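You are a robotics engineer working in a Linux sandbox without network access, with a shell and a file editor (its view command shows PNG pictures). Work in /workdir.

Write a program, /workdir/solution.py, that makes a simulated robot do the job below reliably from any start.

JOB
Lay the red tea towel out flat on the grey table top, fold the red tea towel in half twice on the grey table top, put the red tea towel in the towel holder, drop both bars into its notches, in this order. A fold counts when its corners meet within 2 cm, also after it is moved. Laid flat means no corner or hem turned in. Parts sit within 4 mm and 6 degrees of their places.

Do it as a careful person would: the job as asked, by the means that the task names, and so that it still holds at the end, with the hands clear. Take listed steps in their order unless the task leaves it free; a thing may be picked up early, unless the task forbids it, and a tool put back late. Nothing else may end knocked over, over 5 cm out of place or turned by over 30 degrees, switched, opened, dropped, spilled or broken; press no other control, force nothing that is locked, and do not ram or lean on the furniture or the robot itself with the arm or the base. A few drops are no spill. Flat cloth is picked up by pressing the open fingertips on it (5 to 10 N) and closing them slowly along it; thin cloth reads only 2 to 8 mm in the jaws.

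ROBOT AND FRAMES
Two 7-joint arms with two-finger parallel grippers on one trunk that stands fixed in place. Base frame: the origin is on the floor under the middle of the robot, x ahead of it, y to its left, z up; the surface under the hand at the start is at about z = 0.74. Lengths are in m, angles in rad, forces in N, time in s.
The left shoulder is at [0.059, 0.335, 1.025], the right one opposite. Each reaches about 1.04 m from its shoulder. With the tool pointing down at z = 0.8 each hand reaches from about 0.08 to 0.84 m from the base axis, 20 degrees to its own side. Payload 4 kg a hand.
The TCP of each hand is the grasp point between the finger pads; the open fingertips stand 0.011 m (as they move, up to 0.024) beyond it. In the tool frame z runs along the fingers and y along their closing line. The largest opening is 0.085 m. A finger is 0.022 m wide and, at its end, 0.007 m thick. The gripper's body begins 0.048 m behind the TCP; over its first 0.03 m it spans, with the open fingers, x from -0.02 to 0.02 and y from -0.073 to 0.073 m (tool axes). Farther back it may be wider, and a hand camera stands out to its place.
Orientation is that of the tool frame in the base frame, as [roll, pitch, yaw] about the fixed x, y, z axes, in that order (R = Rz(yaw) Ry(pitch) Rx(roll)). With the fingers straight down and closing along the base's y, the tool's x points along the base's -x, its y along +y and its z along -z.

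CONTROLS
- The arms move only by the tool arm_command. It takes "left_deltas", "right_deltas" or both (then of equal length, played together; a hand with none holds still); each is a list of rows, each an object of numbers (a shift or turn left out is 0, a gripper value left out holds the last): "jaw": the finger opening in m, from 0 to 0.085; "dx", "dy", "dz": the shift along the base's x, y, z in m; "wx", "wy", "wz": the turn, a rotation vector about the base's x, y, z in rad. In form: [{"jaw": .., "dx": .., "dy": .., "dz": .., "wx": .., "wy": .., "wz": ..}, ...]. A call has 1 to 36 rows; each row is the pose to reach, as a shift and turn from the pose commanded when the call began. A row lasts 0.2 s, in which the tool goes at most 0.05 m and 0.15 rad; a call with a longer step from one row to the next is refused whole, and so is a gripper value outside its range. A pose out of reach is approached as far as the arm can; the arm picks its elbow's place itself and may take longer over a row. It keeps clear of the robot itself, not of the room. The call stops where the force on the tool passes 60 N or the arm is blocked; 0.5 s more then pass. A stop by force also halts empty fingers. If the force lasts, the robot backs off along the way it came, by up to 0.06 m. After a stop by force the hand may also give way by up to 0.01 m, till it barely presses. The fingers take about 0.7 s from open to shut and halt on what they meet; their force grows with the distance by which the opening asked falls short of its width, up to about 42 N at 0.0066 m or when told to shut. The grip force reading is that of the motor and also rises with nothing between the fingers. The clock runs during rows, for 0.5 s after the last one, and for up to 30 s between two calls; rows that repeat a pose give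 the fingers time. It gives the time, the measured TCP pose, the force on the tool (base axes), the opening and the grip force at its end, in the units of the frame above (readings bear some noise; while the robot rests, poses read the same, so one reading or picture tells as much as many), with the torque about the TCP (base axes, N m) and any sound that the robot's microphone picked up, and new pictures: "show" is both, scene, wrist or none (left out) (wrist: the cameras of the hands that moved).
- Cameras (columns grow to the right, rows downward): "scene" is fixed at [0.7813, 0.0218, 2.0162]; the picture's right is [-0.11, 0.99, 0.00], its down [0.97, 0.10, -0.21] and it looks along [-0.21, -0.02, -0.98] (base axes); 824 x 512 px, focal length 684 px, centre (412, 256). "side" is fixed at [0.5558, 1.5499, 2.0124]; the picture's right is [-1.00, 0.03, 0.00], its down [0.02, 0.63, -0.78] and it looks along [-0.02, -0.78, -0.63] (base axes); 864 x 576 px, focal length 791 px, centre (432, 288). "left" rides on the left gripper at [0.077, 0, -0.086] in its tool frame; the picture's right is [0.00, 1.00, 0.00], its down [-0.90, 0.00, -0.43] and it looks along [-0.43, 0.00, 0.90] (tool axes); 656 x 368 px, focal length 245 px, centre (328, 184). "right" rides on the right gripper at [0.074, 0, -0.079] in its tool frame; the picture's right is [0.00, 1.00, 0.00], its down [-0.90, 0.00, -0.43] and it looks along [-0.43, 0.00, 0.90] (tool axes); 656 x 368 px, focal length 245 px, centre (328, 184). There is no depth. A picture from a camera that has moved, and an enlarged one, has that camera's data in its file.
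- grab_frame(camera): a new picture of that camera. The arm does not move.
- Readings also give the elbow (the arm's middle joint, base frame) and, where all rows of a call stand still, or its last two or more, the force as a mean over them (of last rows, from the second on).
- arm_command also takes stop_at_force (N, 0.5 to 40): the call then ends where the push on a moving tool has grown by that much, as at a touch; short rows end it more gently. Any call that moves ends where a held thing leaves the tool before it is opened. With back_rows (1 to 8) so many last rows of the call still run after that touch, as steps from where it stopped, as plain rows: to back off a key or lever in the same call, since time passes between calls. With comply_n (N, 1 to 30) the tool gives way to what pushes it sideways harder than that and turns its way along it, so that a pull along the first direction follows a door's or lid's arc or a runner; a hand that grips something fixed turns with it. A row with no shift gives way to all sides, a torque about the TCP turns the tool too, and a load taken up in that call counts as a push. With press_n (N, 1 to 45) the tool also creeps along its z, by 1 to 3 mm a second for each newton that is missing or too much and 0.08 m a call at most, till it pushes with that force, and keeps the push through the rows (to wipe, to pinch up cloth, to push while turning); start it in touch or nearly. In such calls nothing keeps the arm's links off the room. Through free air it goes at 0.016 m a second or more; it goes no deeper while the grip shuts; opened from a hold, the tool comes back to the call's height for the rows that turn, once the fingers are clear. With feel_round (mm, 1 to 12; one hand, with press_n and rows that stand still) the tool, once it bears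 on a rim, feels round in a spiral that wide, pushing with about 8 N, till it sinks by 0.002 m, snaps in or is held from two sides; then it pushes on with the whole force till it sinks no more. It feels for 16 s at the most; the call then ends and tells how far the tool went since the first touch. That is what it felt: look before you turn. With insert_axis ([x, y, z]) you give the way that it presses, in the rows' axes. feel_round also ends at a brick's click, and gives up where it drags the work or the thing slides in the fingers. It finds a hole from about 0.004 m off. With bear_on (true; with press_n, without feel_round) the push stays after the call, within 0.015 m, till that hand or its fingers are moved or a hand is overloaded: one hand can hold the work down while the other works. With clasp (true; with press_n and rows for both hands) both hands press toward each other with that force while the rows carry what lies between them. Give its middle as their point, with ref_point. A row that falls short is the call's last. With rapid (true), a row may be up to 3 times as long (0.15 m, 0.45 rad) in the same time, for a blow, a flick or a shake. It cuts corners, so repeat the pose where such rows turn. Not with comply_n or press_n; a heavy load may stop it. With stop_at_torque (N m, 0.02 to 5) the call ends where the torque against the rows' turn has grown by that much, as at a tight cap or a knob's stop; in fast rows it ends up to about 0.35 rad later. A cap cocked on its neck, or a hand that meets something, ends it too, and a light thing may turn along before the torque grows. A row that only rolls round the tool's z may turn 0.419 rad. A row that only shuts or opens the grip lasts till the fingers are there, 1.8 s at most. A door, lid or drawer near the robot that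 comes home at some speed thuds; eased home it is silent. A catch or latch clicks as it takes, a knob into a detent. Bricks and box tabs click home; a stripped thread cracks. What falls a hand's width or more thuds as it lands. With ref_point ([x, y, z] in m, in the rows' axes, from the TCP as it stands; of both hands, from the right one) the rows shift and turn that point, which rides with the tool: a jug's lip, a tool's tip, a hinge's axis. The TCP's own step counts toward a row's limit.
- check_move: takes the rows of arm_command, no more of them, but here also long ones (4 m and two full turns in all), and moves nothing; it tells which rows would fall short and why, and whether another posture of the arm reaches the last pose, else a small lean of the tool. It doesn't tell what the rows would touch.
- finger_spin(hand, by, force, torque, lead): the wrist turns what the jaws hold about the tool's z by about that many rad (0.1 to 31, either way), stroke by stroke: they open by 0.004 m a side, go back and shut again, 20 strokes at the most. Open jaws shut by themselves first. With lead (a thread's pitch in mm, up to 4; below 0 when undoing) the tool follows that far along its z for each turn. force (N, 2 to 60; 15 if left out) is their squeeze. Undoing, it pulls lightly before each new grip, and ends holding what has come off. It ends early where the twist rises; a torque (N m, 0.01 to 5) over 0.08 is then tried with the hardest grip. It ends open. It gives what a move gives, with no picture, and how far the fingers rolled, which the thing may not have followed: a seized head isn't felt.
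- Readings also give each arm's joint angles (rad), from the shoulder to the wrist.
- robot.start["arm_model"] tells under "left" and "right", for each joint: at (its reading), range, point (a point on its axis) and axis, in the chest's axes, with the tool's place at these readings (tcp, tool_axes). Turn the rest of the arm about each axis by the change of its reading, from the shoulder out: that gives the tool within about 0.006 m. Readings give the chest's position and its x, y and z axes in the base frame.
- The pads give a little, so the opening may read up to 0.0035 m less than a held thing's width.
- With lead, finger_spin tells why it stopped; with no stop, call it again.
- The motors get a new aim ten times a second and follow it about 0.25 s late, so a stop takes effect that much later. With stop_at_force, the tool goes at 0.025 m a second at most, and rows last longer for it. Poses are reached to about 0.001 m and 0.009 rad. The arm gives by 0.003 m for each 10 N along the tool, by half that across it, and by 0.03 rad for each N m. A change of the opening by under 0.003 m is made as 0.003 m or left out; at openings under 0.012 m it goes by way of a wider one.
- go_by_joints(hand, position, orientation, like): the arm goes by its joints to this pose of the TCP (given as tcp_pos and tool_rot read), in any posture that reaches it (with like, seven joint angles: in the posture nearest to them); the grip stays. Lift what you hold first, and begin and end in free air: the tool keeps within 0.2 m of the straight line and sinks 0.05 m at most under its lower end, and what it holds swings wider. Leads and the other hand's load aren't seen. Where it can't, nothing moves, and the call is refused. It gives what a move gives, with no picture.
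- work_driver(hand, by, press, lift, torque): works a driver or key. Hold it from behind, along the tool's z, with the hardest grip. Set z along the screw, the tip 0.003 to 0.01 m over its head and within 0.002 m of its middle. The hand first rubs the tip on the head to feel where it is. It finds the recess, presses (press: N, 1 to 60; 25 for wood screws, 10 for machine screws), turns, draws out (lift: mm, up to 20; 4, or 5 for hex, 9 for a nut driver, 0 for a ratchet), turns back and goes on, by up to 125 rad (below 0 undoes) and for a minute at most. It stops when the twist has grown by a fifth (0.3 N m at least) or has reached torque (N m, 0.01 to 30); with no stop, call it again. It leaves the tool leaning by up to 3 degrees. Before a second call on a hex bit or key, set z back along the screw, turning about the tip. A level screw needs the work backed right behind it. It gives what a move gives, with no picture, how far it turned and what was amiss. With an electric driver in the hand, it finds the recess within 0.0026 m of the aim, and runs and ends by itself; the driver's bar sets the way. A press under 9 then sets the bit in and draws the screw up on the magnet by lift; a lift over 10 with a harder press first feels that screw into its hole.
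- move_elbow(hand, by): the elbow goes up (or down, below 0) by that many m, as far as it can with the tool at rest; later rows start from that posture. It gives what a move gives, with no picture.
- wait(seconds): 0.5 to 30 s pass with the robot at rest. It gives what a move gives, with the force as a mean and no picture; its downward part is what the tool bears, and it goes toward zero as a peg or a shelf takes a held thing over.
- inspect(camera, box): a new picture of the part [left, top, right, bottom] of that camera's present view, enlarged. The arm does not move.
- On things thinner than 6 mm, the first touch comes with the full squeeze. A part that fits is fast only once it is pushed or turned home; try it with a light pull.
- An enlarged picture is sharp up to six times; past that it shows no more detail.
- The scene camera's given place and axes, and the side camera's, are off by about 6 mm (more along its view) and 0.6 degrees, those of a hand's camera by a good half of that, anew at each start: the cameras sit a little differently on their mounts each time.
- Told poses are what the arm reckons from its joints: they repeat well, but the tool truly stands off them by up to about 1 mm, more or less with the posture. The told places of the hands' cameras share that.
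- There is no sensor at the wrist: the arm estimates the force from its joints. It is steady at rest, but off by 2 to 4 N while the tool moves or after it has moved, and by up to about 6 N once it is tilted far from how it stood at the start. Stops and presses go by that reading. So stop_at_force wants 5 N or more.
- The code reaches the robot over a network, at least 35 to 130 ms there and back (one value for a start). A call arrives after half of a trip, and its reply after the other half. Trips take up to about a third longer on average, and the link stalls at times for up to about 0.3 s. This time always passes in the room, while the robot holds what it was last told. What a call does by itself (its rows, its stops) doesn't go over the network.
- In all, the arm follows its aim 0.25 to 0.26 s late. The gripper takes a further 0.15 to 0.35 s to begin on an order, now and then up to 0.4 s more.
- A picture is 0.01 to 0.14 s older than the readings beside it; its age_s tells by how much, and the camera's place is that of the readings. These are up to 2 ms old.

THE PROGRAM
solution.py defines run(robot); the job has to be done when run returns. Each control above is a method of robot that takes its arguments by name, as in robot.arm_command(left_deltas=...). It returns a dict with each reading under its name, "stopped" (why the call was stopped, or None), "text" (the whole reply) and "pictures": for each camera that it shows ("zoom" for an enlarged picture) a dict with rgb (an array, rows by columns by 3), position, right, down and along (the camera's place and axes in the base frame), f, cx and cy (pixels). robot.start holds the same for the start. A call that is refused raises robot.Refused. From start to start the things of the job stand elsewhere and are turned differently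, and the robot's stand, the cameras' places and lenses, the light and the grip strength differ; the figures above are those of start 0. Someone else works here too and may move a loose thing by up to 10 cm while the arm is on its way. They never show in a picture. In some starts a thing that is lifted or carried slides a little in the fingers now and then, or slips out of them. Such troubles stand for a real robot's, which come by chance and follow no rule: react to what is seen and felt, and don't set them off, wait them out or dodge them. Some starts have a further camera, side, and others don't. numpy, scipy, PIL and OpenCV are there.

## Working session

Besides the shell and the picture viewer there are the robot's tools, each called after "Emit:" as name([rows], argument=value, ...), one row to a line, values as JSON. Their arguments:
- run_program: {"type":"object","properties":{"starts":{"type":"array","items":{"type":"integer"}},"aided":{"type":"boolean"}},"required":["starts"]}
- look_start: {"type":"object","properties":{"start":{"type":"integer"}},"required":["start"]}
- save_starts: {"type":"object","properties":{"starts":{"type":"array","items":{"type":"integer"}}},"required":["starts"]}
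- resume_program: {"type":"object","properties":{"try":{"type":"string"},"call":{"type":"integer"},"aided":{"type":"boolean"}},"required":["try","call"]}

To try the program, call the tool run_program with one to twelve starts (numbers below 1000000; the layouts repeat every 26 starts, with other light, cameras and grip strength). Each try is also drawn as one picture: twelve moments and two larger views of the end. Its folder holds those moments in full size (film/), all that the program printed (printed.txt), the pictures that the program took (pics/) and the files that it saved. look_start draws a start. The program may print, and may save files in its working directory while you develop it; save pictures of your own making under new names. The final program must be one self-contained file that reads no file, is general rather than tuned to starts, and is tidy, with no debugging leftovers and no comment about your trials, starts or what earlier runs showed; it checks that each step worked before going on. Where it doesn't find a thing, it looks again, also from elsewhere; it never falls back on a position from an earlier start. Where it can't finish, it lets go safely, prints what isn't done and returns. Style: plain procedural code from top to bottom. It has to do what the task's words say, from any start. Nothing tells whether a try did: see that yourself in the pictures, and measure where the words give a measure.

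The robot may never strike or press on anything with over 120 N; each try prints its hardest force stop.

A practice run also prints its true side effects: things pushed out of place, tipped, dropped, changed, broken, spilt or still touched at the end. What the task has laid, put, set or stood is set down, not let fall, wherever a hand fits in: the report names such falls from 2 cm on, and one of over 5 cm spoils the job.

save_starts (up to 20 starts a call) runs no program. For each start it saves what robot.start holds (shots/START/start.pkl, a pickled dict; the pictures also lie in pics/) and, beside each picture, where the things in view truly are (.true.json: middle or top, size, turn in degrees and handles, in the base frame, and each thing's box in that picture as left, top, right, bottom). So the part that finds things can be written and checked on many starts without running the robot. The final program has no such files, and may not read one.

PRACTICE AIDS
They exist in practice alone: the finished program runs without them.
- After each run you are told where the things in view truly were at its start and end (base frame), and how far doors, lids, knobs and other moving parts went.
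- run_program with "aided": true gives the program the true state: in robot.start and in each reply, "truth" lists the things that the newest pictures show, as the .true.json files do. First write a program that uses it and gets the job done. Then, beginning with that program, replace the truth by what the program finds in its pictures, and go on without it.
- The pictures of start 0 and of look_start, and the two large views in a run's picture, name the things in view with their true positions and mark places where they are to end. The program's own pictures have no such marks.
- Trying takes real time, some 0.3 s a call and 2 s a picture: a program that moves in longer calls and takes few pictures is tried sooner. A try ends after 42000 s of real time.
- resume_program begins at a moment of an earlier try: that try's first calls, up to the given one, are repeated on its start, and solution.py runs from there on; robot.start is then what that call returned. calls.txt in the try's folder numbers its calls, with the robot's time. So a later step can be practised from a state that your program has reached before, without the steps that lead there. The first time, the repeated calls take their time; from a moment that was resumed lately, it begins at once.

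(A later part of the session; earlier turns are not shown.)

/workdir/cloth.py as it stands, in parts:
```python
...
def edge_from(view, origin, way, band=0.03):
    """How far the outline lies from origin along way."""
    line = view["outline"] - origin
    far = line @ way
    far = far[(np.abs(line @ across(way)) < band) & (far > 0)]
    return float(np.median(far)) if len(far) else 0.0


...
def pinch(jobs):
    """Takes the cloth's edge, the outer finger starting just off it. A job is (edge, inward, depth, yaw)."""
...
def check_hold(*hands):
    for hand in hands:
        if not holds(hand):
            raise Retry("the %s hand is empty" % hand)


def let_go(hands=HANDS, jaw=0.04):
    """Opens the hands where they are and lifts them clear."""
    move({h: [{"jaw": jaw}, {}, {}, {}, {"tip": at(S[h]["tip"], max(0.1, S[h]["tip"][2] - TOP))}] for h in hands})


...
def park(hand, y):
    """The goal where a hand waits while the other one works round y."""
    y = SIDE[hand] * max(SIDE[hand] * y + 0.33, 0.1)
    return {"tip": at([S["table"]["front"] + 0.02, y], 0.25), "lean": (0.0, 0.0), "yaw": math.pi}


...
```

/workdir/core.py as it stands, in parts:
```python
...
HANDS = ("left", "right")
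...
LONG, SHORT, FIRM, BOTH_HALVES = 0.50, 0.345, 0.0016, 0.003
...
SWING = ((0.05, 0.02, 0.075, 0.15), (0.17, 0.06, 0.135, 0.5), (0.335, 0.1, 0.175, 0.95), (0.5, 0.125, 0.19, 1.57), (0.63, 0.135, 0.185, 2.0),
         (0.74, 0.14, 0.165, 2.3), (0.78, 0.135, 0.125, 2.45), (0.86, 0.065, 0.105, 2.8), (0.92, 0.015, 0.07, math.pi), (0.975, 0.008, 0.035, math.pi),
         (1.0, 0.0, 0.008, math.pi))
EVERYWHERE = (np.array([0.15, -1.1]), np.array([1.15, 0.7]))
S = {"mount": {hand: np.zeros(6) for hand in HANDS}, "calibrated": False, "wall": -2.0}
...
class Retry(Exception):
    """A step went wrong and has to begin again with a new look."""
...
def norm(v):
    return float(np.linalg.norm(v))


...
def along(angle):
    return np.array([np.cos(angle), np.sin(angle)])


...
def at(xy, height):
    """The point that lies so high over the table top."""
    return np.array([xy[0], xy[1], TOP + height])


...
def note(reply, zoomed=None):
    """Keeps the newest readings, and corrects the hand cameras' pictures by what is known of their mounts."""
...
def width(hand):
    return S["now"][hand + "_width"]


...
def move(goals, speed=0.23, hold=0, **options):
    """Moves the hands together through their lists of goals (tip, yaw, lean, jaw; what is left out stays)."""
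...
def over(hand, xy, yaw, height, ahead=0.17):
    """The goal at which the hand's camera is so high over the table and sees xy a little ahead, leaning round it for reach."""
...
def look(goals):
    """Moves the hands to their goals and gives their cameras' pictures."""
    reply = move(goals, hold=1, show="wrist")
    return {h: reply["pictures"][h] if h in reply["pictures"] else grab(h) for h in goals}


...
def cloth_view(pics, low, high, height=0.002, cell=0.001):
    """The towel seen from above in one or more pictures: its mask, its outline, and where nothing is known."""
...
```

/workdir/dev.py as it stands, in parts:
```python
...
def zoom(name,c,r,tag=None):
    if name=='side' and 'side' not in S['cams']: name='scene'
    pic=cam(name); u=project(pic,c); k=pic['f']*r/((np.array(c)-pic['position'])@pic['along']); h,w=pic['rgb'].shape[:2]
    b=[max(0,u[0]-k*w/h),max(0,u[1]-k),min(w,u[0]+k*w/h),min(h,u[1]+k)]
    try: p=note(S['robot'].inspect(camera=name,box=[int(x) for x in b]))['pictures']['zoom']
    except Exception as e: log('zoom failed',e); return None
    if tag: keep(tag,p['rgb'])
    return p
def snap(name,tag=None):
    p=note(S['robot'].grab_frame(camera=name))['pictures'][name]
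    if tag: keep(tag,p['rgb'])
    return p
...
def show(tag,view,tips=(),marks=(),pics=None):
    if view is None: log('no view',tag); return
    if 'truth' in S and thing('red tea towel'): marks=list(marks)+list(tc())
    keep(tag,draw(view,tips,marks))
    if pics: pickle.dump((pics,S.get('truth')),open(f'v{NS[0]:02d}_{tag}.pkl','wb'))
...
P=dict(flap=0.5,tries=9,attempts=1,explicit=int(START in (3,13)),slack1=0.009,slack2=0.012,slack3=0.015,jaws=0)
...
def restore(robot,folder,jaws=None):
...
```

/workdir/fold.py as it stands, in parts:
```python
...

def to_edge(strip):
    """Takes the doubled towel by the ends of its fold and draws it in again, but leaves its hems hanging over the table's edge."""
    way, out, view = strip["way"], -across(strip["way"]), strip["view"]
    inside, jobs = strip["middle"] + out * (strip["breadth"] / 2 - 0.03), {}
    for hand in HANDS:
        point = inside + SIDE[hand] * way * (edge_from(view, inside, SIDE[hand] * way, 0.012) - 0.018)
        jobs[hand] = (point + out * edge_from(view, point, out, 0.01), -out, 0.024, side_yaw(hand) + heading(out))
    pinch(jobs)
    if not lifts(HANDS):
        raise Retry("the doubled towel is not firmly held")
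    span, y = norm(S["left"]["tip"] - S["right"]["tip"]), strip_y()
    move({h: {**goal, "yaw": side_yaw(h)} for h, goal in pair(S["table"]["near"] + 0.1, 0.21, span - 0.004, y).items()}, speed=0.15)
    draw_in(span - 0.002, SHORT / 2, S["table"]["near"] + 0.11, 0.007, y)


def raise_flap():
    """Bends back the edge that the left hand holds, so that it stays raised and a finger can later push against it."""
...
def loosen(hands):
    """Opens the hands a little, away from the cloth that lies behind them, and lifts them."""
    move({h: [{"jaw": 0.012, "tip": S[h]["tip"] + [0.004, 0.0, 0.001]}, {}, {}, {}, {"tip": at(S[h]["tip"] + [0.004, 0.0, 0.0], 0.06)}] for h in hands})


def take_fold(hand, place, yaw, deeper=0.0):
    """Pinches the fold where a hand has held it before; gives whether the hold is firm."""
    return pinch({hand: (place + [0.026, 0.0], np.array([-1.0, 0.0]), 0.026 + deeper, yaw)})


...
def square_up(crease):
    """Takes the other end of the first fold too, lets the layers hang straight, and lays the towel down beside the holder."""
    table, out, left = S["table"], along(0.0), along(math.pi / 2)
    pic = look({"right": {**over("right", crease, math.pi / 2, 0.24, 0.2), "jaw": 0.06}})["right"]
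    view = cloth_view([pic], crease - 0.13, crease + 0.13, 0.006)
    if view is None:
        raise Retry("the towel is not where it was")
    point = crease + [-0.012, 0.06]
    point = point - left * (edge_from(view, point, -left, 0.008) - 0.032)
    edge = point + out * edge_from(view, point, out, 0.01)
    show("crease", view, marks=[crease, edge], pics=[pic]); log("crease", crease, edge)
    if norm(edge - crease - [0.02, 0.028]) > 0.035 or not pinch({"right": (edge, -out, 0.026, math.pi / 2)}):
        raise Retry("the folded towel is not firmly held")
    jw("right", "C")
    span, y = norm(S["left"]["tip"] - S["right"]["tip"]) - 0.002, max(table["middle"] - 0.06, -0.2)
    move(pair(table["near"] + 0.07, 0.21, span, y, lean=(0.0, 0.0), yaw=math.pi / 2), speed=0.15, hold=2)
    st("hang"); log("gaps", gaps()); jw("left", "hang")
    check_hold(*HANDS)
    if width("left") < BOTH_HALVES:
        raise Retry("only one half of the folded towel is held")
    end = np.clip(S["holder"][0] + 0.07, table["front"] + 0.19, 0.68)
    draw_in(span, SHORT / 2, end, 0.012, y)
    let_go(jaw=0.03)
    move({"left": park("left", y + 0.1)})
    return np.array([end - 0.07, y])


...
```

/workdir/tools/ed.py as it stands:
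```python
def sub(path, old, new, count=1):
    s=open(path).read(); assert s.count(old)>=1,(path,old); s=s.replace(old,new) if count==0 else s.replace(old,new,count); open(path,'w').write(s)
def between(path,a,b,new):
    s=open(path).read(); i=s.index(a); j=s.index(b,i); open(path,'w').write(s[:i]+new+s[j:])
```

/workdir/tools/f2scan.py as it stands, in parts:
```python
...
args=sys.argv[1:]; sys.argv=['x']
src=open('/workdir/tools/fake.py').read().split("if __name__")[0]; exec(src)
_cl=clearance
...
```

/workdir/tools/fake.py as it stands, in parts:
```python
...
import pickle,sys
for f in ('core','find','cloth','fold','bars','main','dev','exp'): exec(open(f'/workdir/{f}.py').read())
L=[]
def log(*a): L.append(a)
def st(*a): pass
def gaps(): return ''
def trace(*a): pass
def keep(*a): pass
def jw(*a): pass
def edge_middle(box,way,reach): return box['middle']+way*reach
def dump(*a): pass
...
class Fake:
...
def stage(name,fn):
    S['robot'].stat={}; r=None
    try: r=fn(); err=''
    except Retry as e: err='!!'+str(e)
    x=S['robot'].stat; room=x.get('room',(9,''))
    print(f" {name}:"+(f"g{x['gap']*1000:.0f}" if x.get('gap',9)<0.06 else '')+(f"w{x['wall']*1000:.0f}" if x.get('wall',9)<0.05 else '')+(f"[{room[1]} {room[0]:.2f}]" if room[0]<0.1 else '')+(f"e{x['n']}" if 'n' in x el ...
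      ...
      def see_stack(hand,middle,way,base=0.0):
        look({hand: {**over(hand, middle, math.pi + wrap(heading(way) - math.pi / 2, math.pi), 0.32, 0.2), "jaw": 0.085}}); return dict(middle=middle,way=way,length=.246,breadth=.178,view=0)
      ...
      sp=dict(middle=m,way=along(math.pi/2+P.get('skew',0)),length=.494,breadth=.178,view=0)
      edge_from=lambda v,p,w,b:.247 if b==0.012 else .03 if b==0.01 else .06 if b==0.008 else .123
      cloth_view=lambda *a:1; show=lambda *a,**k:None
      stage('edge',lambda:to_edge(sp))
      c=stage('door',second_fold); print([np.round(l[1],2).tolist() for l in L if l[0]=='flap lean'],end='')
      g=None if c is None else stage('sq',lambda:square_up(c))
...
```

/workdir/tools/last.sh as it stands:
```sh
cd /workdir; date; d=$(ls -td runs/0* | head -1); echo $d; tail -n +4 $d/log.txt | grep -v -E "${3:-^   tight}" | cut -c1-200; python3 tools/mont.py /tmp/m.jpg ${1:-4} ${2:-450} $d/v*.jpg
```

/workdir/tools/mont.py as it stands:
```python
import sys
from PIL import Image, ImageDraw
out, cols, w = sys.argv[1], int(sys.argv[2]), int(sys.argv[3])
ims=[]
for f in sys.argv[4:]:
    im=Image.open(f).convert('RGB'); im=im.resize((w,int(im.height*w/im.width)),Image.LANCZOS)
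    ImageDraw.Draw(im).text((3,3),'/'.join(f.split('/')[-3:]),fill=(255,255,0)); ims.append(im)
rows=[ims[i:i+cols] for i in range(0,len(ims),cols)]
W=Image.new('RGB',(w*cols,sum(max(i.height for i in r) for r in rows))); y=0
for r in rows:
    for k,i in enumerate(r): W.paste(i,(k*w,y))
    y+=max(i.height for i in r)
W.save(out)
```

```bash
cd /workdir && python3 - <<'E'
exec(open('tools/ed.py').read())
s=open('fold.py').read()
a=s.index('def take_fold'); b=s.index('    jw("right", "C")')
s=s[:a]+'''def see_fold(hand, guess, side, inset, yaw):
    """Looks at the left (side 1) or right (side -1) end of the fold; gives the point of its edge that lies so far from that end."""
    pic = look({hand: {**over(hand, guess, yaw, 0.24, 0.2), "jaw": 0.06}})[hand]
    view, outward = cloth_view([pic], guess - 0.13, guess + 0.13, 0.008), along(side * math.pi / 2)
    if view is not None:
        point = guess - [0.025, 0.0] - 0.035 * outward
        point = point + outward * (edge_from(view, point, outward, 0.008) - inset)
        edge = point + [edge_from(view, point, along(0.0), 0.01), 0.0]
        show("fold", view, marks=[guess, edge], pics=[pic]); log("fold end", guess, edge)
        if norm(edge - guess - [0.012, 0.0]) < 0.035:
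            return edge
    raise Retry("the towel is not where it was")


def take_fold(hand, edge, depth, yaw):
    return pinch({hand: (edge, along(math.pi), depth, yaw)})


def second_fold(end, start):
    """Swings the right end of the doubled towel over onto its left end, with its corners outside the table's edge, and takes both ends."""
    move({"right": [{"tip": at(start, 0.15)}, park("right", start[1])]})
    edge = see_fold("left", end, 1, 0.018, 0.5 * math.pi); st("E2")
    if not take_fold("left", see_fold("left", start, -1, 0.018, 1.5 * math.pi), 0.023, 1.5 * math.pi):
        raise Retry("the towel's right end is not firmly held")
    jw("left", "regrip")
    start, end = S["left"]["tip"][:2], edge - [0.025, 0.0]
    legs = [{"tip": at(start + part * (end - start) - [back, 0.0], height), "yaw": 1.5 * math.pi - angle, "lean": (0.0, 0.0)} for part, back, height, angle in SWING]
    if P["jaws"]:
        for a, b in ((0, 4), (4, 6), (6, 7), (7, 9)):
            move({"left": legs[a:b]}, speed=0.15); st("swing"); zoom("scene", at(end - [0.06, 0.16], 0.05), 0.18, "swing")
        legs = legs[9:]
    move({"left": legs}, speed=0.15); st("door"); jw("left", "landed")
    check_hold("left")
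    for depth in (0.028, 0.032):
        loosen(["left"]); jw("left", "loose")
        if P["jaws"]: zoom("scene", at(end - [0.06, 0.08], 0.0), 0.16, "door")
        take_fold("left", edge, depth, 0.5 * math.pi); jw("left", "pair")
        if width("left") > BOTH_HALVES:
            return (start + end) / 2 + [0.0, 0.03]
    raise Retry("only one half of the folded towel is held")


def square_up(crease):
    """Takes the other end of the first fold too, lets the layers hang straight, and lays the towel down beside the holder."""
    table = S["table"]
    if not take_fold("right", see_fold("right", crease, -1, 0.032, math.pi / 2), 0.026, math.pi / 2):
        raise Retry("the folded towel is not firmly held")
'''+s[b:]
s=s.replace('''S["table"]["near"] + 0.11, 0.007, y)
''','''S["table"]["near"] + 0.125, 0.007, y)
    ends = [S[hand]["tip"][:2] for hand in HANDS]
    raise_flap()
    loosen(HANDS)
    return ends
''')
open('fold.py','w').write(s)
sub('main.py','''            to_edge(strip)
            middle = square_up(second_fold())''','''            middle = square_up(second_fold(*to_edge(strip)))''')
sub('tools/fake.py','''      stage('edge',lambda:to_edge(sp))
      c=stage('door',second_fold)''','''      e=stage('edge',lambda:to_edge(sp))
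      c=stage('door',lambda:second_fold(*e))''')
sub('tools/fake.py','.06 if b==0.008','.053 if b==0.008')
open('solution.py','w').write('''for f in ('core','find','cloth','fold','bars','main','dev','exp'): exec(open(f'/workdir/{f}.py').read())
def run(robot):
    restore(robot,'030_start13'); P['jaws']=1
    try:
        snap('scene'); st('now'); note(robot.wait(seconds=3)); snap('scene'); st('later')
        middle=square_up(second_fold(np.array([0.39,0.414]),np.array([0.391,-0.036])))
        see_stack('right',middle,np.array([0,-1.])); st('stack')
    except (Trouble,Retry) as why: log('TROUBLE',why)
''')
E
time python3 tools/fake.py fold | cut -c1-170; python3 tools/names.py core.py find.py cloth.py fold.py bars.py main.py dev.py exp.py solution.py
```

```text
(0.578, 0.026) sv:e1 f1: edge: door:[l4 0.08][[0.1, 0.0]] sq:g11!!the arms would meet
(0.678, -0.424) sv: f1: edge: door:e2d6[[0.5, -0.2]] sq:g11[r4 0.10] lk: in:[([-0.0, -0.101], 0)] fb:
(0.578, -0.374) sv: f1: edge: door:[[0.5, 0.0]] sq:g8 lk:e1 in:[([-0.0, -0.102], 0)] fb:
(0.678, 0.026) sv: f1: edge: door:e1d5[[0.4, 0.1]] sq:g11 lk: in:!!an elbow would meet the wall[] fb:
(0.778, 0.026) sv: f1: edge: door:[[0.5, 0.0]] sq:g11 lk: in:w37[([0.002, -0.104], -1)] fb:
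(0.578, -0.174) sv: f1:[l4 0.10] edge: door:[l4 0.09][[0.0, 0.0]] sq:g7e1 lk: in:e1[([-0.0, -0.103], 0)] fb:
(0.728, -0.324) sv: f1: edge: door:e2d6[[0.5, 0.0]] sq:g11 lk: in:[([0.0, -0.102], -1)] fb:
(0.728, -0.024) sv: f1: edge: door:[[0.5, -0.1]] sq:g11 lk: in:[([0.0, -0.103], -1)] fb:
(0.628, -0.024) sv:e2 f1: edge: door:[l4 0.09][[0.2, 0.0]] sq:g9[l4 0.09]e1 lk: in:w31[([-0.0, -0.103], 0)] fb:
(0.678, -0.074) sv:[r7 0.09]e1d5 f1: edge: door:e1d4[[0.3, 0.0]] sq:g11 lk: in:w50[([0.0, -0.102], 0)] fb:
(0.578, -0.274) sv: f1:[l4 0.09] edge: door:[[0.2, 0.0]] sq:g11!!the arms would meet
(0.778, -0.224) sv: f1: edge: door:e2d6[[0.5, 0.1]] sq:g11 lk: in:[([0.002, -0.104], -1)] fb:
(0.628, -0.224) sv: f1:[l4 0.10] edge: door:e1[[0.2, 0.0]] sq:g8[r4 0.10] lk: in:[([-0.0, -0.103], 0)] fb:
(0.778, -0.124) sv: f1: edge: door:[[0.5, -0.2]] sq:g11 lk: in:[([0.002, -0.104], -1)] fb:
unused: ['begin', 'drop_bars', 'find_holder', 'find_zone', 'jaws', 'jz', 'next_variant', 'on_plane', 'saved_view', 'set_table', 'stow_towel', 'tryit']
real	0m30.613s
user	0m30.588s
sys	0m0.120s
```

Emit:
resume_program(try="057_start13", call=72, aided=true)

```text
start 13: the program ran to its end; ended at 267 s after 30 calls; force stops 0; side effects: red towel is still touched; picture: runs/058_start13/film.png
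truly, at the start (base frame, m): red tea towel middle [0.476, 0.128, 0.765], its own corners [[0.43, 0.209, 0.746], [0.386, 0.098, 0.741], [0.46, 0.003, 0.782], [0.596, 0.232, 0.741]], 19% lying open; grey table top top [0.628, -0.024, 0.74], turned -90.0 degrees; towel holder top [0.568, -0.324, 0.748], turned -90.0 degrees; dark wooden bar middle [0.334, -0.237, 0.751], turned 6.0 degrees; dark wooden bar middle [0.403, -0.319, 0.751], turned -180.0 degrees; towel holder middle [0.568, -0.324, 0.77], turned -90.0 degrees
truly, at the end (base frame, m): red tea towel middle [0.308, 0.325, 0.732], its own corners [[0.267, 0.455, 0.684], [0.278, 0.446, 0.686], [0.248, 0.424, 0.686], [0.255, 0.42, 0.689]], 20% lying open; grey table top top [0.628, -0.024, 0.74], turned -90.0 degrees; towel holder top [0.568, -0.324, 0.748], turned -90.0 degrees; dark wooden bar middle [0.334, -0.237, 0.751], turned 6.0 degrees; dark wooden bar middle [0.403, -0.319, 0.751], turned -180.0 degrees; scrap dish middle [0.393, 0.584, 0.751], turned -90.0 degrees; ribbed cover nut middle [0.518, 0.724, 0.852], turned -90.0 degrees; tap handle middle [0.478, 0.724, 0.892], turned -90.0 degrees
```

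```bash
cd /workdir && bash tools/last.sh 4 480
```

```text
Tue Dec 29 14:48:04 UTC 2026
runs/058_start13
[now] t=216.1 real=273 l:[0.395, 0.414, 0.8] y90 w=0.012 F=[1.1, 0.3, 0.5] r:[0.395, -0.037, 0.8] y270 w=0.0117 F=[-1.7, 1.9, -1.4]
       [[0.261, 0.434, 0.687], [0.272, 0.425, 0.688], [0.281, -0.053, 0.687], [0.275, -0.051, 0.69]] 0.38 0.751 
[later] t=219.9 real=295 l:[0.394, 0.414, 0.799] y90 w=0.012 F=[1.1, 0.2, 0.5] r:[0.395, -0.037, 0.8] y270 w=0.0117 F=[-1.7, 1.9, -1.3]
       [[0.262, 0.434, 0.687], [0.272, 0.425, 0.688], [0.28, -0.053, 0.687], [0.275, -0.051, 0.69]] 0.38 0.751 
fold end [0.39, 0.414] [0.396, 0.418]
[E2] t=225.9 real=316 l:[0.39, 0.442, 0.873] y90 w=0.0597 F=[-0.1, 0.5, -0.7] r:[0.39, -0.366, 0.989] y180 w=0.0 F=[-1.8, 1.5, -1.0]
       [[0.262, 0.434, 0.687], [0.272, 0.425, 0.688], [0.28, -0.053, 0.687], [0.275, -0.051, 0.69]] 0.38 0.751 
   elbow left 0.532 -0.3132 -0.305 3.2 None
fold end [0.391, -0.036] [0.396, -0.041]
[shut] t=239.6 real=409 l:[0.376, -0.042, 0.743] y270 w=0.0033 F=[2.5, 0.8, 7.4] r:[0.39, -0.365, 0.99] y180 w=0.0 F=[-0.6, 1.0, -2.4]
       [[0.262, 0.434, 0.687], [0.272, 0.426, 0.688], [0.281, -0.054, 0.687], [0.275, -0.052, 0.69]] 0.37 0.755 
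[swing] t=243.6 real=478 l:[0.246, 0.189, 0.926] y180 w=0.0027 F=[-0.2, 0.1, -0.3] r:[0.39, -0.365, 0.989] y180 w=0.0 F=[-0.3, 0.5, -2.5]
       [[0.261, 0.434, 0.687], [0.272, 0.426, 0.688], [0.218, 0.157, 0.768], [0.216, 0.169, 0.777]] 0.23 0.938 
[swing] t=245.8 real=512 l:[0.232, 0.298, 0.906] y138 w=0.0027 F=[-0.5, -0.3, 1.4] r:[0.39, -0.365, 0.99] y180 w=0.0 F=[0.2, 0.1, -2.3]
       [[0.261, 0.435, 0.687], [0.272, 0.426, 0.688], [0.194, 0.339, 0.755], [0.206, 0.337, 0.758]] 0.22 0.917 
[swing] t=247.1 real=531 l:[0.237, 0.317, 0.865] y129 w=0.0027 F=[0.2, 0.5, 0.4] r:[0.39, -0.365, 0.99] y180 w=0.0 F=[-0.1, -0.1, -2.0]
       [[0.261, 0.435, 0.687], [0.272, 0.426, 0.688], [0.213, 0.354, 0.708], [0.219, 0.355, 0.713]] 0.22 0.877 
[swing] t=249.1 real=558 l:[0.357, 0.381, 0.809] y90 w=0.0027 F=[0.4, -0.7, -0.6] r:[0.39, -0.365, 0.99] y180 w=0.0 F=[-0.6, 0.0, -1.9]
       [[0.262, 0.442, 0.687], [0.274, 0.433, 0.688], [0.245, 0.394, 0.695], [0.253, 0.395, 0.698]] 0.22 0.82 
[door] t=250.6 real=584 l:[0.371, 0.417, 0.749] y90 w=0.0027 F=[-2.1, 1.6, 1.0] r:[0.39, -0.365, 0.99] y180 w=0.0 F=[-0.6, 0.3, -2.4]
       [[0.263, 0.453, 0.686], [0.275, 0.444, 0.687], [0.245, 0.424, 0.688], [0.253, 0.418, 0.691]] 0.21 0.761 
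[shut] t=257.6 real=702 l:[0.37, 0.418, 0.744] y90 w=0.006 F=[3.6, 1.1, 6.7] r:[0.39, -0.365, 0.989] y180 w=0.0 F=[-1.1, 0.4, -2.1]
       [[0.268, 0.455, 0.684], [0.28, 0.446, 0.687], [0.249, 0.425, 0.686], [0.256, 0.42, 0.689]] 0.19 0.759 
fold end [0.373, 0.218] [0.391, 0.236]
[shut] t=267.4 real=873 l:[0.369, 0.418, 0.744] y90 w=0.0057 F=[2.0, 1.3, 8.1] r:[0.368, 0.238, 0.744] y90 w=0.0 F=[2.2, 0.0, 6.7]
       [[0.267, 0.455, 0.684], [0.278, 0.446, 0.686], [0.247, 0.424, 0.686], [0.254, 0.42, 0.689]] 0.2 0.759 
TROUBLE the folded towel is not firmly held
```

View /tmp/m.jpg

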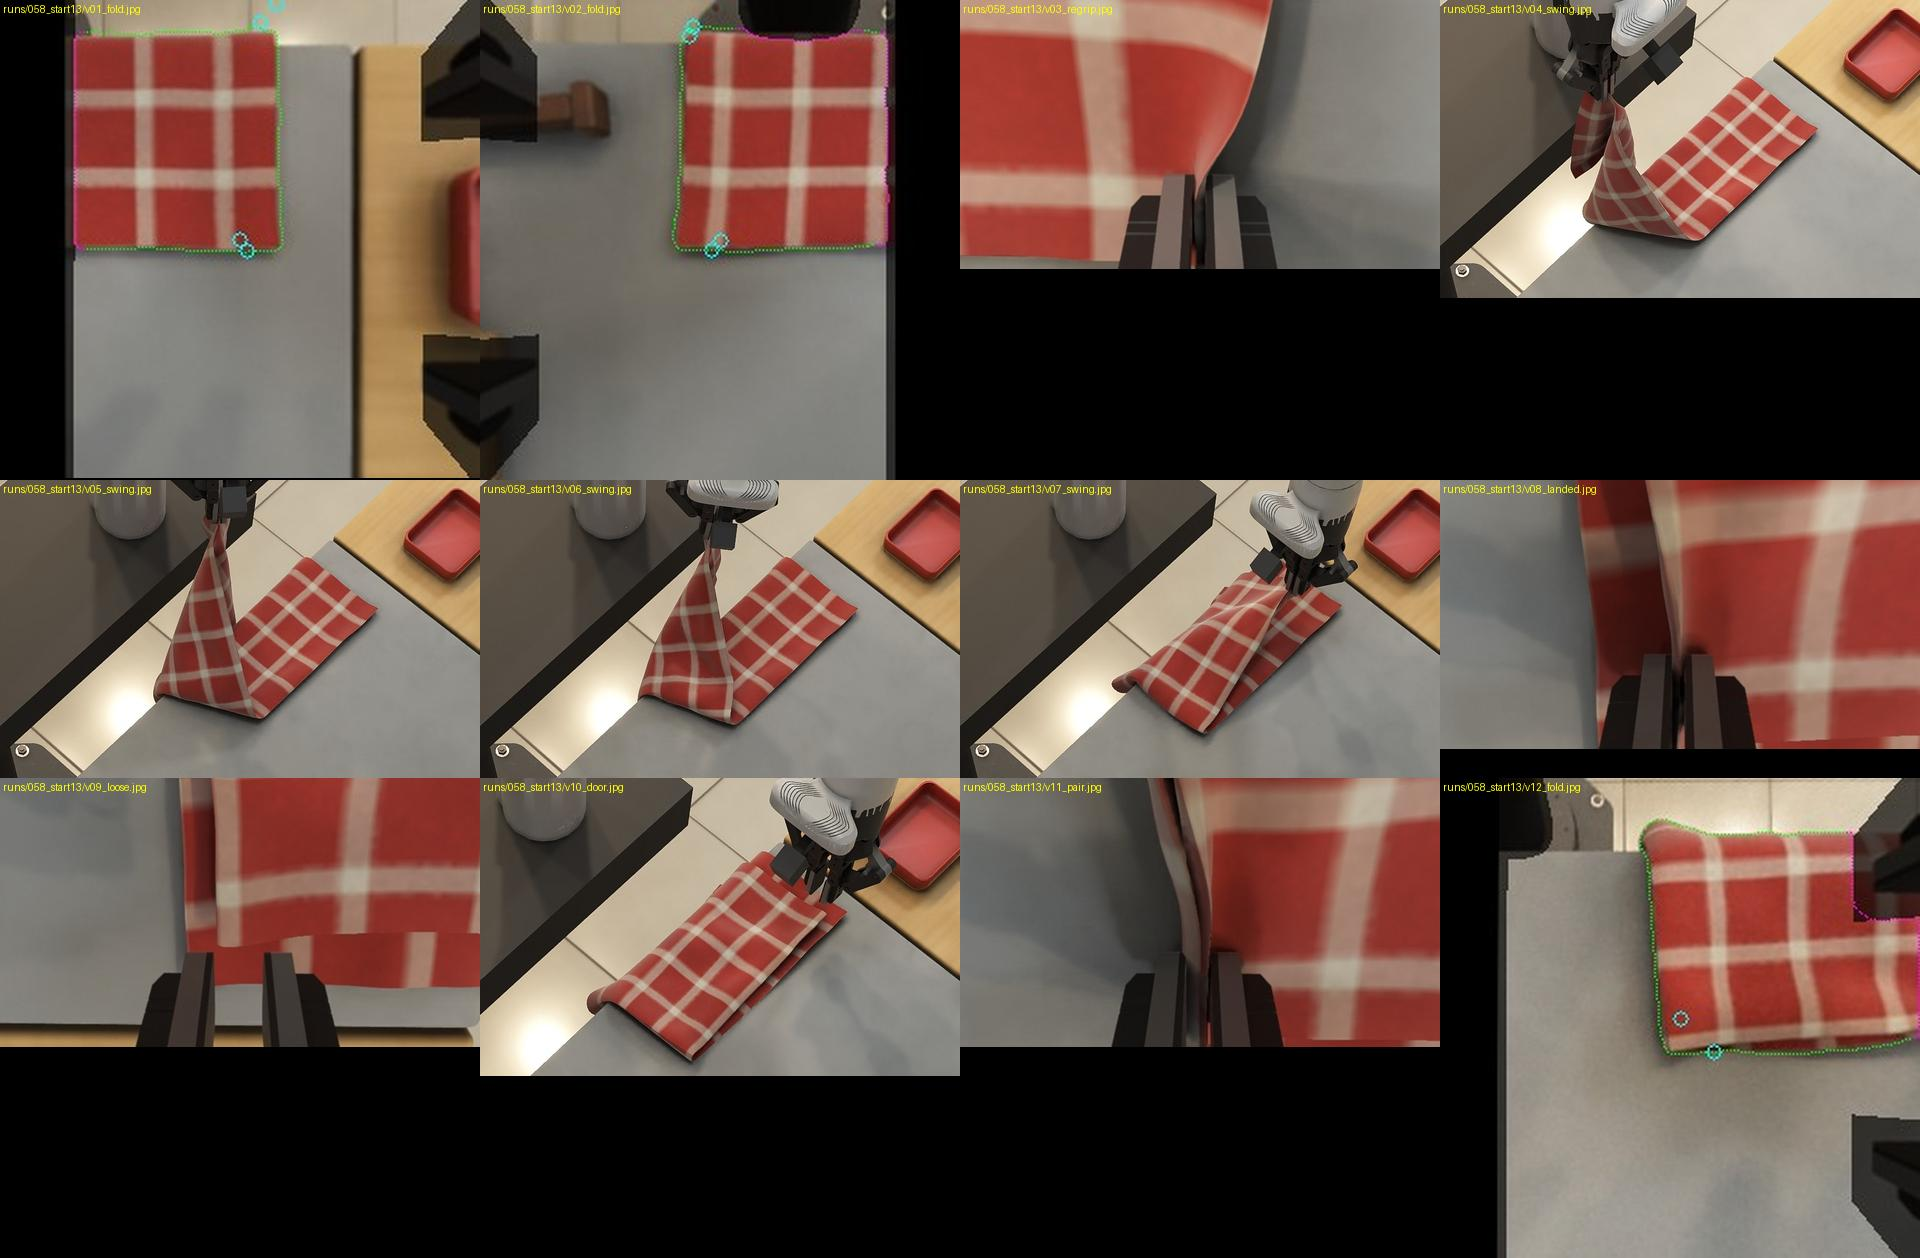

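```bash
cd /workdir
sed -n '73,95p' runs/058_start13/calls.txt | tr '\n' ';'; python3 - <<'E'
exec(open('tools/ed.py').read())
s=open('core.py').read()
a=s.index('SWING = '); b=s.index('EVERYWHERE')
s=s[:a]+'''SWING = ((0.05, 0.02, 0.075, 0.15), (0.17, 0.06, 0.135, 0.5), (0.335, 0.1, 0.175, 0.95), (0.5, 0.12, 0.19, 1.57), (0.68, 0.125, 0.195, 2.1),
         (0.87, 0.125, 0.18, 2.5), (0.885, 0.125, 0.135, 2.6), (0.915, 0.03, 0.12, 3.0), (0.965, 0.008, 0.065, math.pi), (1.0, 0.0, 0.01, math.pi))
'''+s[b:]
open('core.py','w').write(s)
sub('fold.py','''    jw("left", "regrip")
    start, end = S["left"]["tip"][:2], edge - [0.025, 0.0]''','''    return swing(edge)


def swing(edge):
    start, end = S["left"]["tip"][:2], edge - [0.018, 0.0]''')
sub('fold.py','((0, 4), (4, 6), (6, 7), (7, 9))','((0, 6), (6, 8), (8, 9))')
sub('fold.py','''    if not take_fold("right", see_fold("right", crease, -1, 0.032, math.pi / 2), 0.026, math.pi / 2):
        raise''','''    edge = see_fold("right", crease, -1, 0.024, math.pi / 2)
    for depth in (0.032, 0.038, 0.044):
        if take_fold("right", edge, depth, math.pi / 2):
            break
        jw("right", "weak")
        let_go(["right"])
    else:
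        raise''')
sub('fold.py','return (start + end) / 2 + [0.0, 0.03]','return (start + end) / 2 + [0.0, 0.02]')
open('solution.py','w').write('''for f in ('core','find','cloth','fold','bars','main','dev','exp'): exec(open(f'/workdir/{f}.py').read())
def run(robot):
    restore(robot,'030_start13'); P['jaws']=1
    try:
        middle=square_up(swing(np.array([0.396,0.418])))
        see_stack('right',middle,np.array([0,-1.])); st('stack')
    except (Trouble,Retry) as why: log('TROUBLE',why)
''')
E
python3 tools/names.py core.py find.py cloth.py fold.py bars.py main.py dev.py exp.py solution.py
```

```text
73 216.2 s grab_frame;74 219.9 s wait;75 220.0 s grab_frame;76 224.2 s arm_command;77 225.9 s arm_command;78 229.1 s go_by_joints;79 234.5 s arm_command;80 236.4 s arm_command;81 239.6 s arm_command;82 239.7 s inspect;83 243.6 s arm_command;84 243.7 s grab_frame;85 243.8 s inspect;86 245.8 s arm_command;87 245.9 s inspect;88 247.1 s arm_command;89 247.2 s inspect;90 249.1 s arm_command;91 249.2 s inspect;92 250.6 s arm_command;93 250.7 s inspect;94 252.7 s arm_command;95 252.8 s inspect;unused: ['begin', 'drop_bars', 'find_holder', 'find_zone', 'jaws', 'jz', 'next_variant', 'on_plane', 'saved_view', 'set_table', 'snap', 'stow_towel', 'tryit']
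```

Emit:
resume_program(try="058_start13", call=81, aided=true)

```text
start 13: the program ran to its end; ended at 277 s after 26 calls; force stops 0; side effects: red towel is still touched; picture: runs/059_start13/film.png
truly, at the start (base frame, m): red tea towel middle [0.476, 0.128, 0.765], its own corners [[0.43, 0.209, 0.746], [0.386, 0.098, 0.741], [0.46, 0.003, 0.782], [0.596, 0.232, 0.741]], 19% lying open; grey table top top [0.628, -0.024, 0.74], turned -90.0 degrees; towel holder top [0.568, -0.324, 0.748], turned -90.0 degrees; dark wooden bar middle [0.334, -0.237, 0.751], turned 6.0 degrees; dark wooden bar middle [0.403, -0.319, 0.751], turned -180.0 degrees; towel holder middle [0.568, -0.324, 0.77], turned -90.0 degrees
truly, at the end (base frame, m): red tea towel middle [0.335, 0.078, 0.849], its own corners [[0.251, 0.076, 0.738], [0.26, 0.065, 0.734], [0.337, 0.221, 0.789], [0.347, 0.222, 0.799]], 11% lying open; grey table top top [0.628, -0.024, 0.74], turned -90.0 degrees; towel holder top [0.568, -0.324, 0.748], turned -90.0 degrees; dark wooden bar middle [0.334, -0.237, 0.751], turned 6.0 degrees; dark wooden bar middle [0.403, -0.319, 0.751], turned -180.0 degrees; scrap dish middle [0.393, 0.584, 0.751], turned -90.0 degrees
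```

```bash
cd /workdir && bash tools/last.sh 4 480
```

```text
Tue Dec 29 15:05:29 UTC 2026
runs/059_start13
[swing] t=244.9 real=192 l:[0.25, 0.359, 0.916] y127 w=0.0027 F=[0.4, -0.2, 0.6] r:[0.39, -0.365, 0.99] y180 w=0.0 F=[-1.7, 0.7, -1.5]
       [[0.261, 0.435, 0.687], [0.273, 0.426, 0.687], [0.252, 0.421, 0.767], [0.261, 0.392, 0.761]] 0.21 0.927 
   elbow left 0.901 0.7628 0.737 1.8 None
   elbow left 0.901 0.5964 0.572 3.1 None
   elbow left 0.901 0.4154 0.408 4.5 None
   elbow left 0.901 0.2271 0.265 5.8 None
   elbow left 0.901 0.0355 0.042 7.2 None
[swing] t=253.9 real=288 l:[0.347, 0.379, 0.86] y98 w=0.0027 F=[-0.3, 1.0, 1.8] r:[0.39, -0.365, 0.99] y180 w=0.0 F=[-2.5, 0.5, -1.3]
       [[0.262, 0.435, 0.687], [0.273, 0.426, 0.687], [0.258, 0.427, 0.738], [0.293, 0.395, 0.759]] 0.2 0.871 
[swing] t=255.3 real=311 l:[0.37, 0.402, 0.805] y90 w=0.0027 F=[-2.5, -0.3, -0.2] r:[0.39, -0.365, 0.99] y180 w=0.0 F=[-2.1, 0.6, -1.3]
       [[0.26, 0.434, 0.687], [0.273, 0.426, 0.687], [0.252, 0.434, 0.71], [0.279, 0.396, 0.743]] 0.2 0.816 
[door] t=256.5 real=331 l:[0.379, 0.418, 0.751] y90 w=0.0027 F=[-0.3, 0.7, 1.5] r:[0.39, -0.365, 0.99] y180 w=0.0 F=[-1.5, 0.8, -1.4]
       [[0.263, 0.436, 0.688], [0.273, 0.426, 0.688], [0.249, 0.436, 0.692], [0.279, 0.396, 0.743]] 0.2 0.764 
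[shut] t=263.6 real=458 l:[0.37, 0.418, 0.745] y90 w=0.0045 F=[1.3, -0.3, 8.2] r:[0.39, -0.365, 0.99] y180 w=0.0 F=[-1.6, 1.4, -1.5]
       [[0.265, 0.439, 0.686], [0.275, 0.43, 0.687], [0.252, 0.441, 0.69], [0.278, 0.4, 0.743]] 0.19 0.771 
fold end [0.377, 0.208] [0.393, 0.233]
[shut] t=273.3 real=672 l:[0.369, 0.418, 0.745] y90 w=0.0045 F=[0.7, -0.2, 8.0] r:[0.363, 0.235, 0.745] y90 w=0.0069 F=[2.5, 1.3, 6.8]
       [[0.268, 0.437, 0.685], [0.279, 0.428, 0.686], [0.255, 0.437, 0.689], [0.277, 0.398, 0.743]] 0.18 0.769 
[hang] t=276.7 real=779 l:[0.349, 0.22, 0.947] y90 w=0.0024 F=[-1.4, 1.6, -2.8] r:[0.348, 0.036, 0.944] y90 w=0.0063 F=[-0.7, 0.5, -2.4]
       [[0.251, 0.076, 0.738], [0.26, 0.065, 0.734], [0.34, 0.22, 0.789], [0.35, 0.221, 0.799]] 0.11 0.964 
gaps [0.015, 0.014, 0.186, 0.183, 0.177, 0.191]
TROUBLE only one half of the folded towel is held
```

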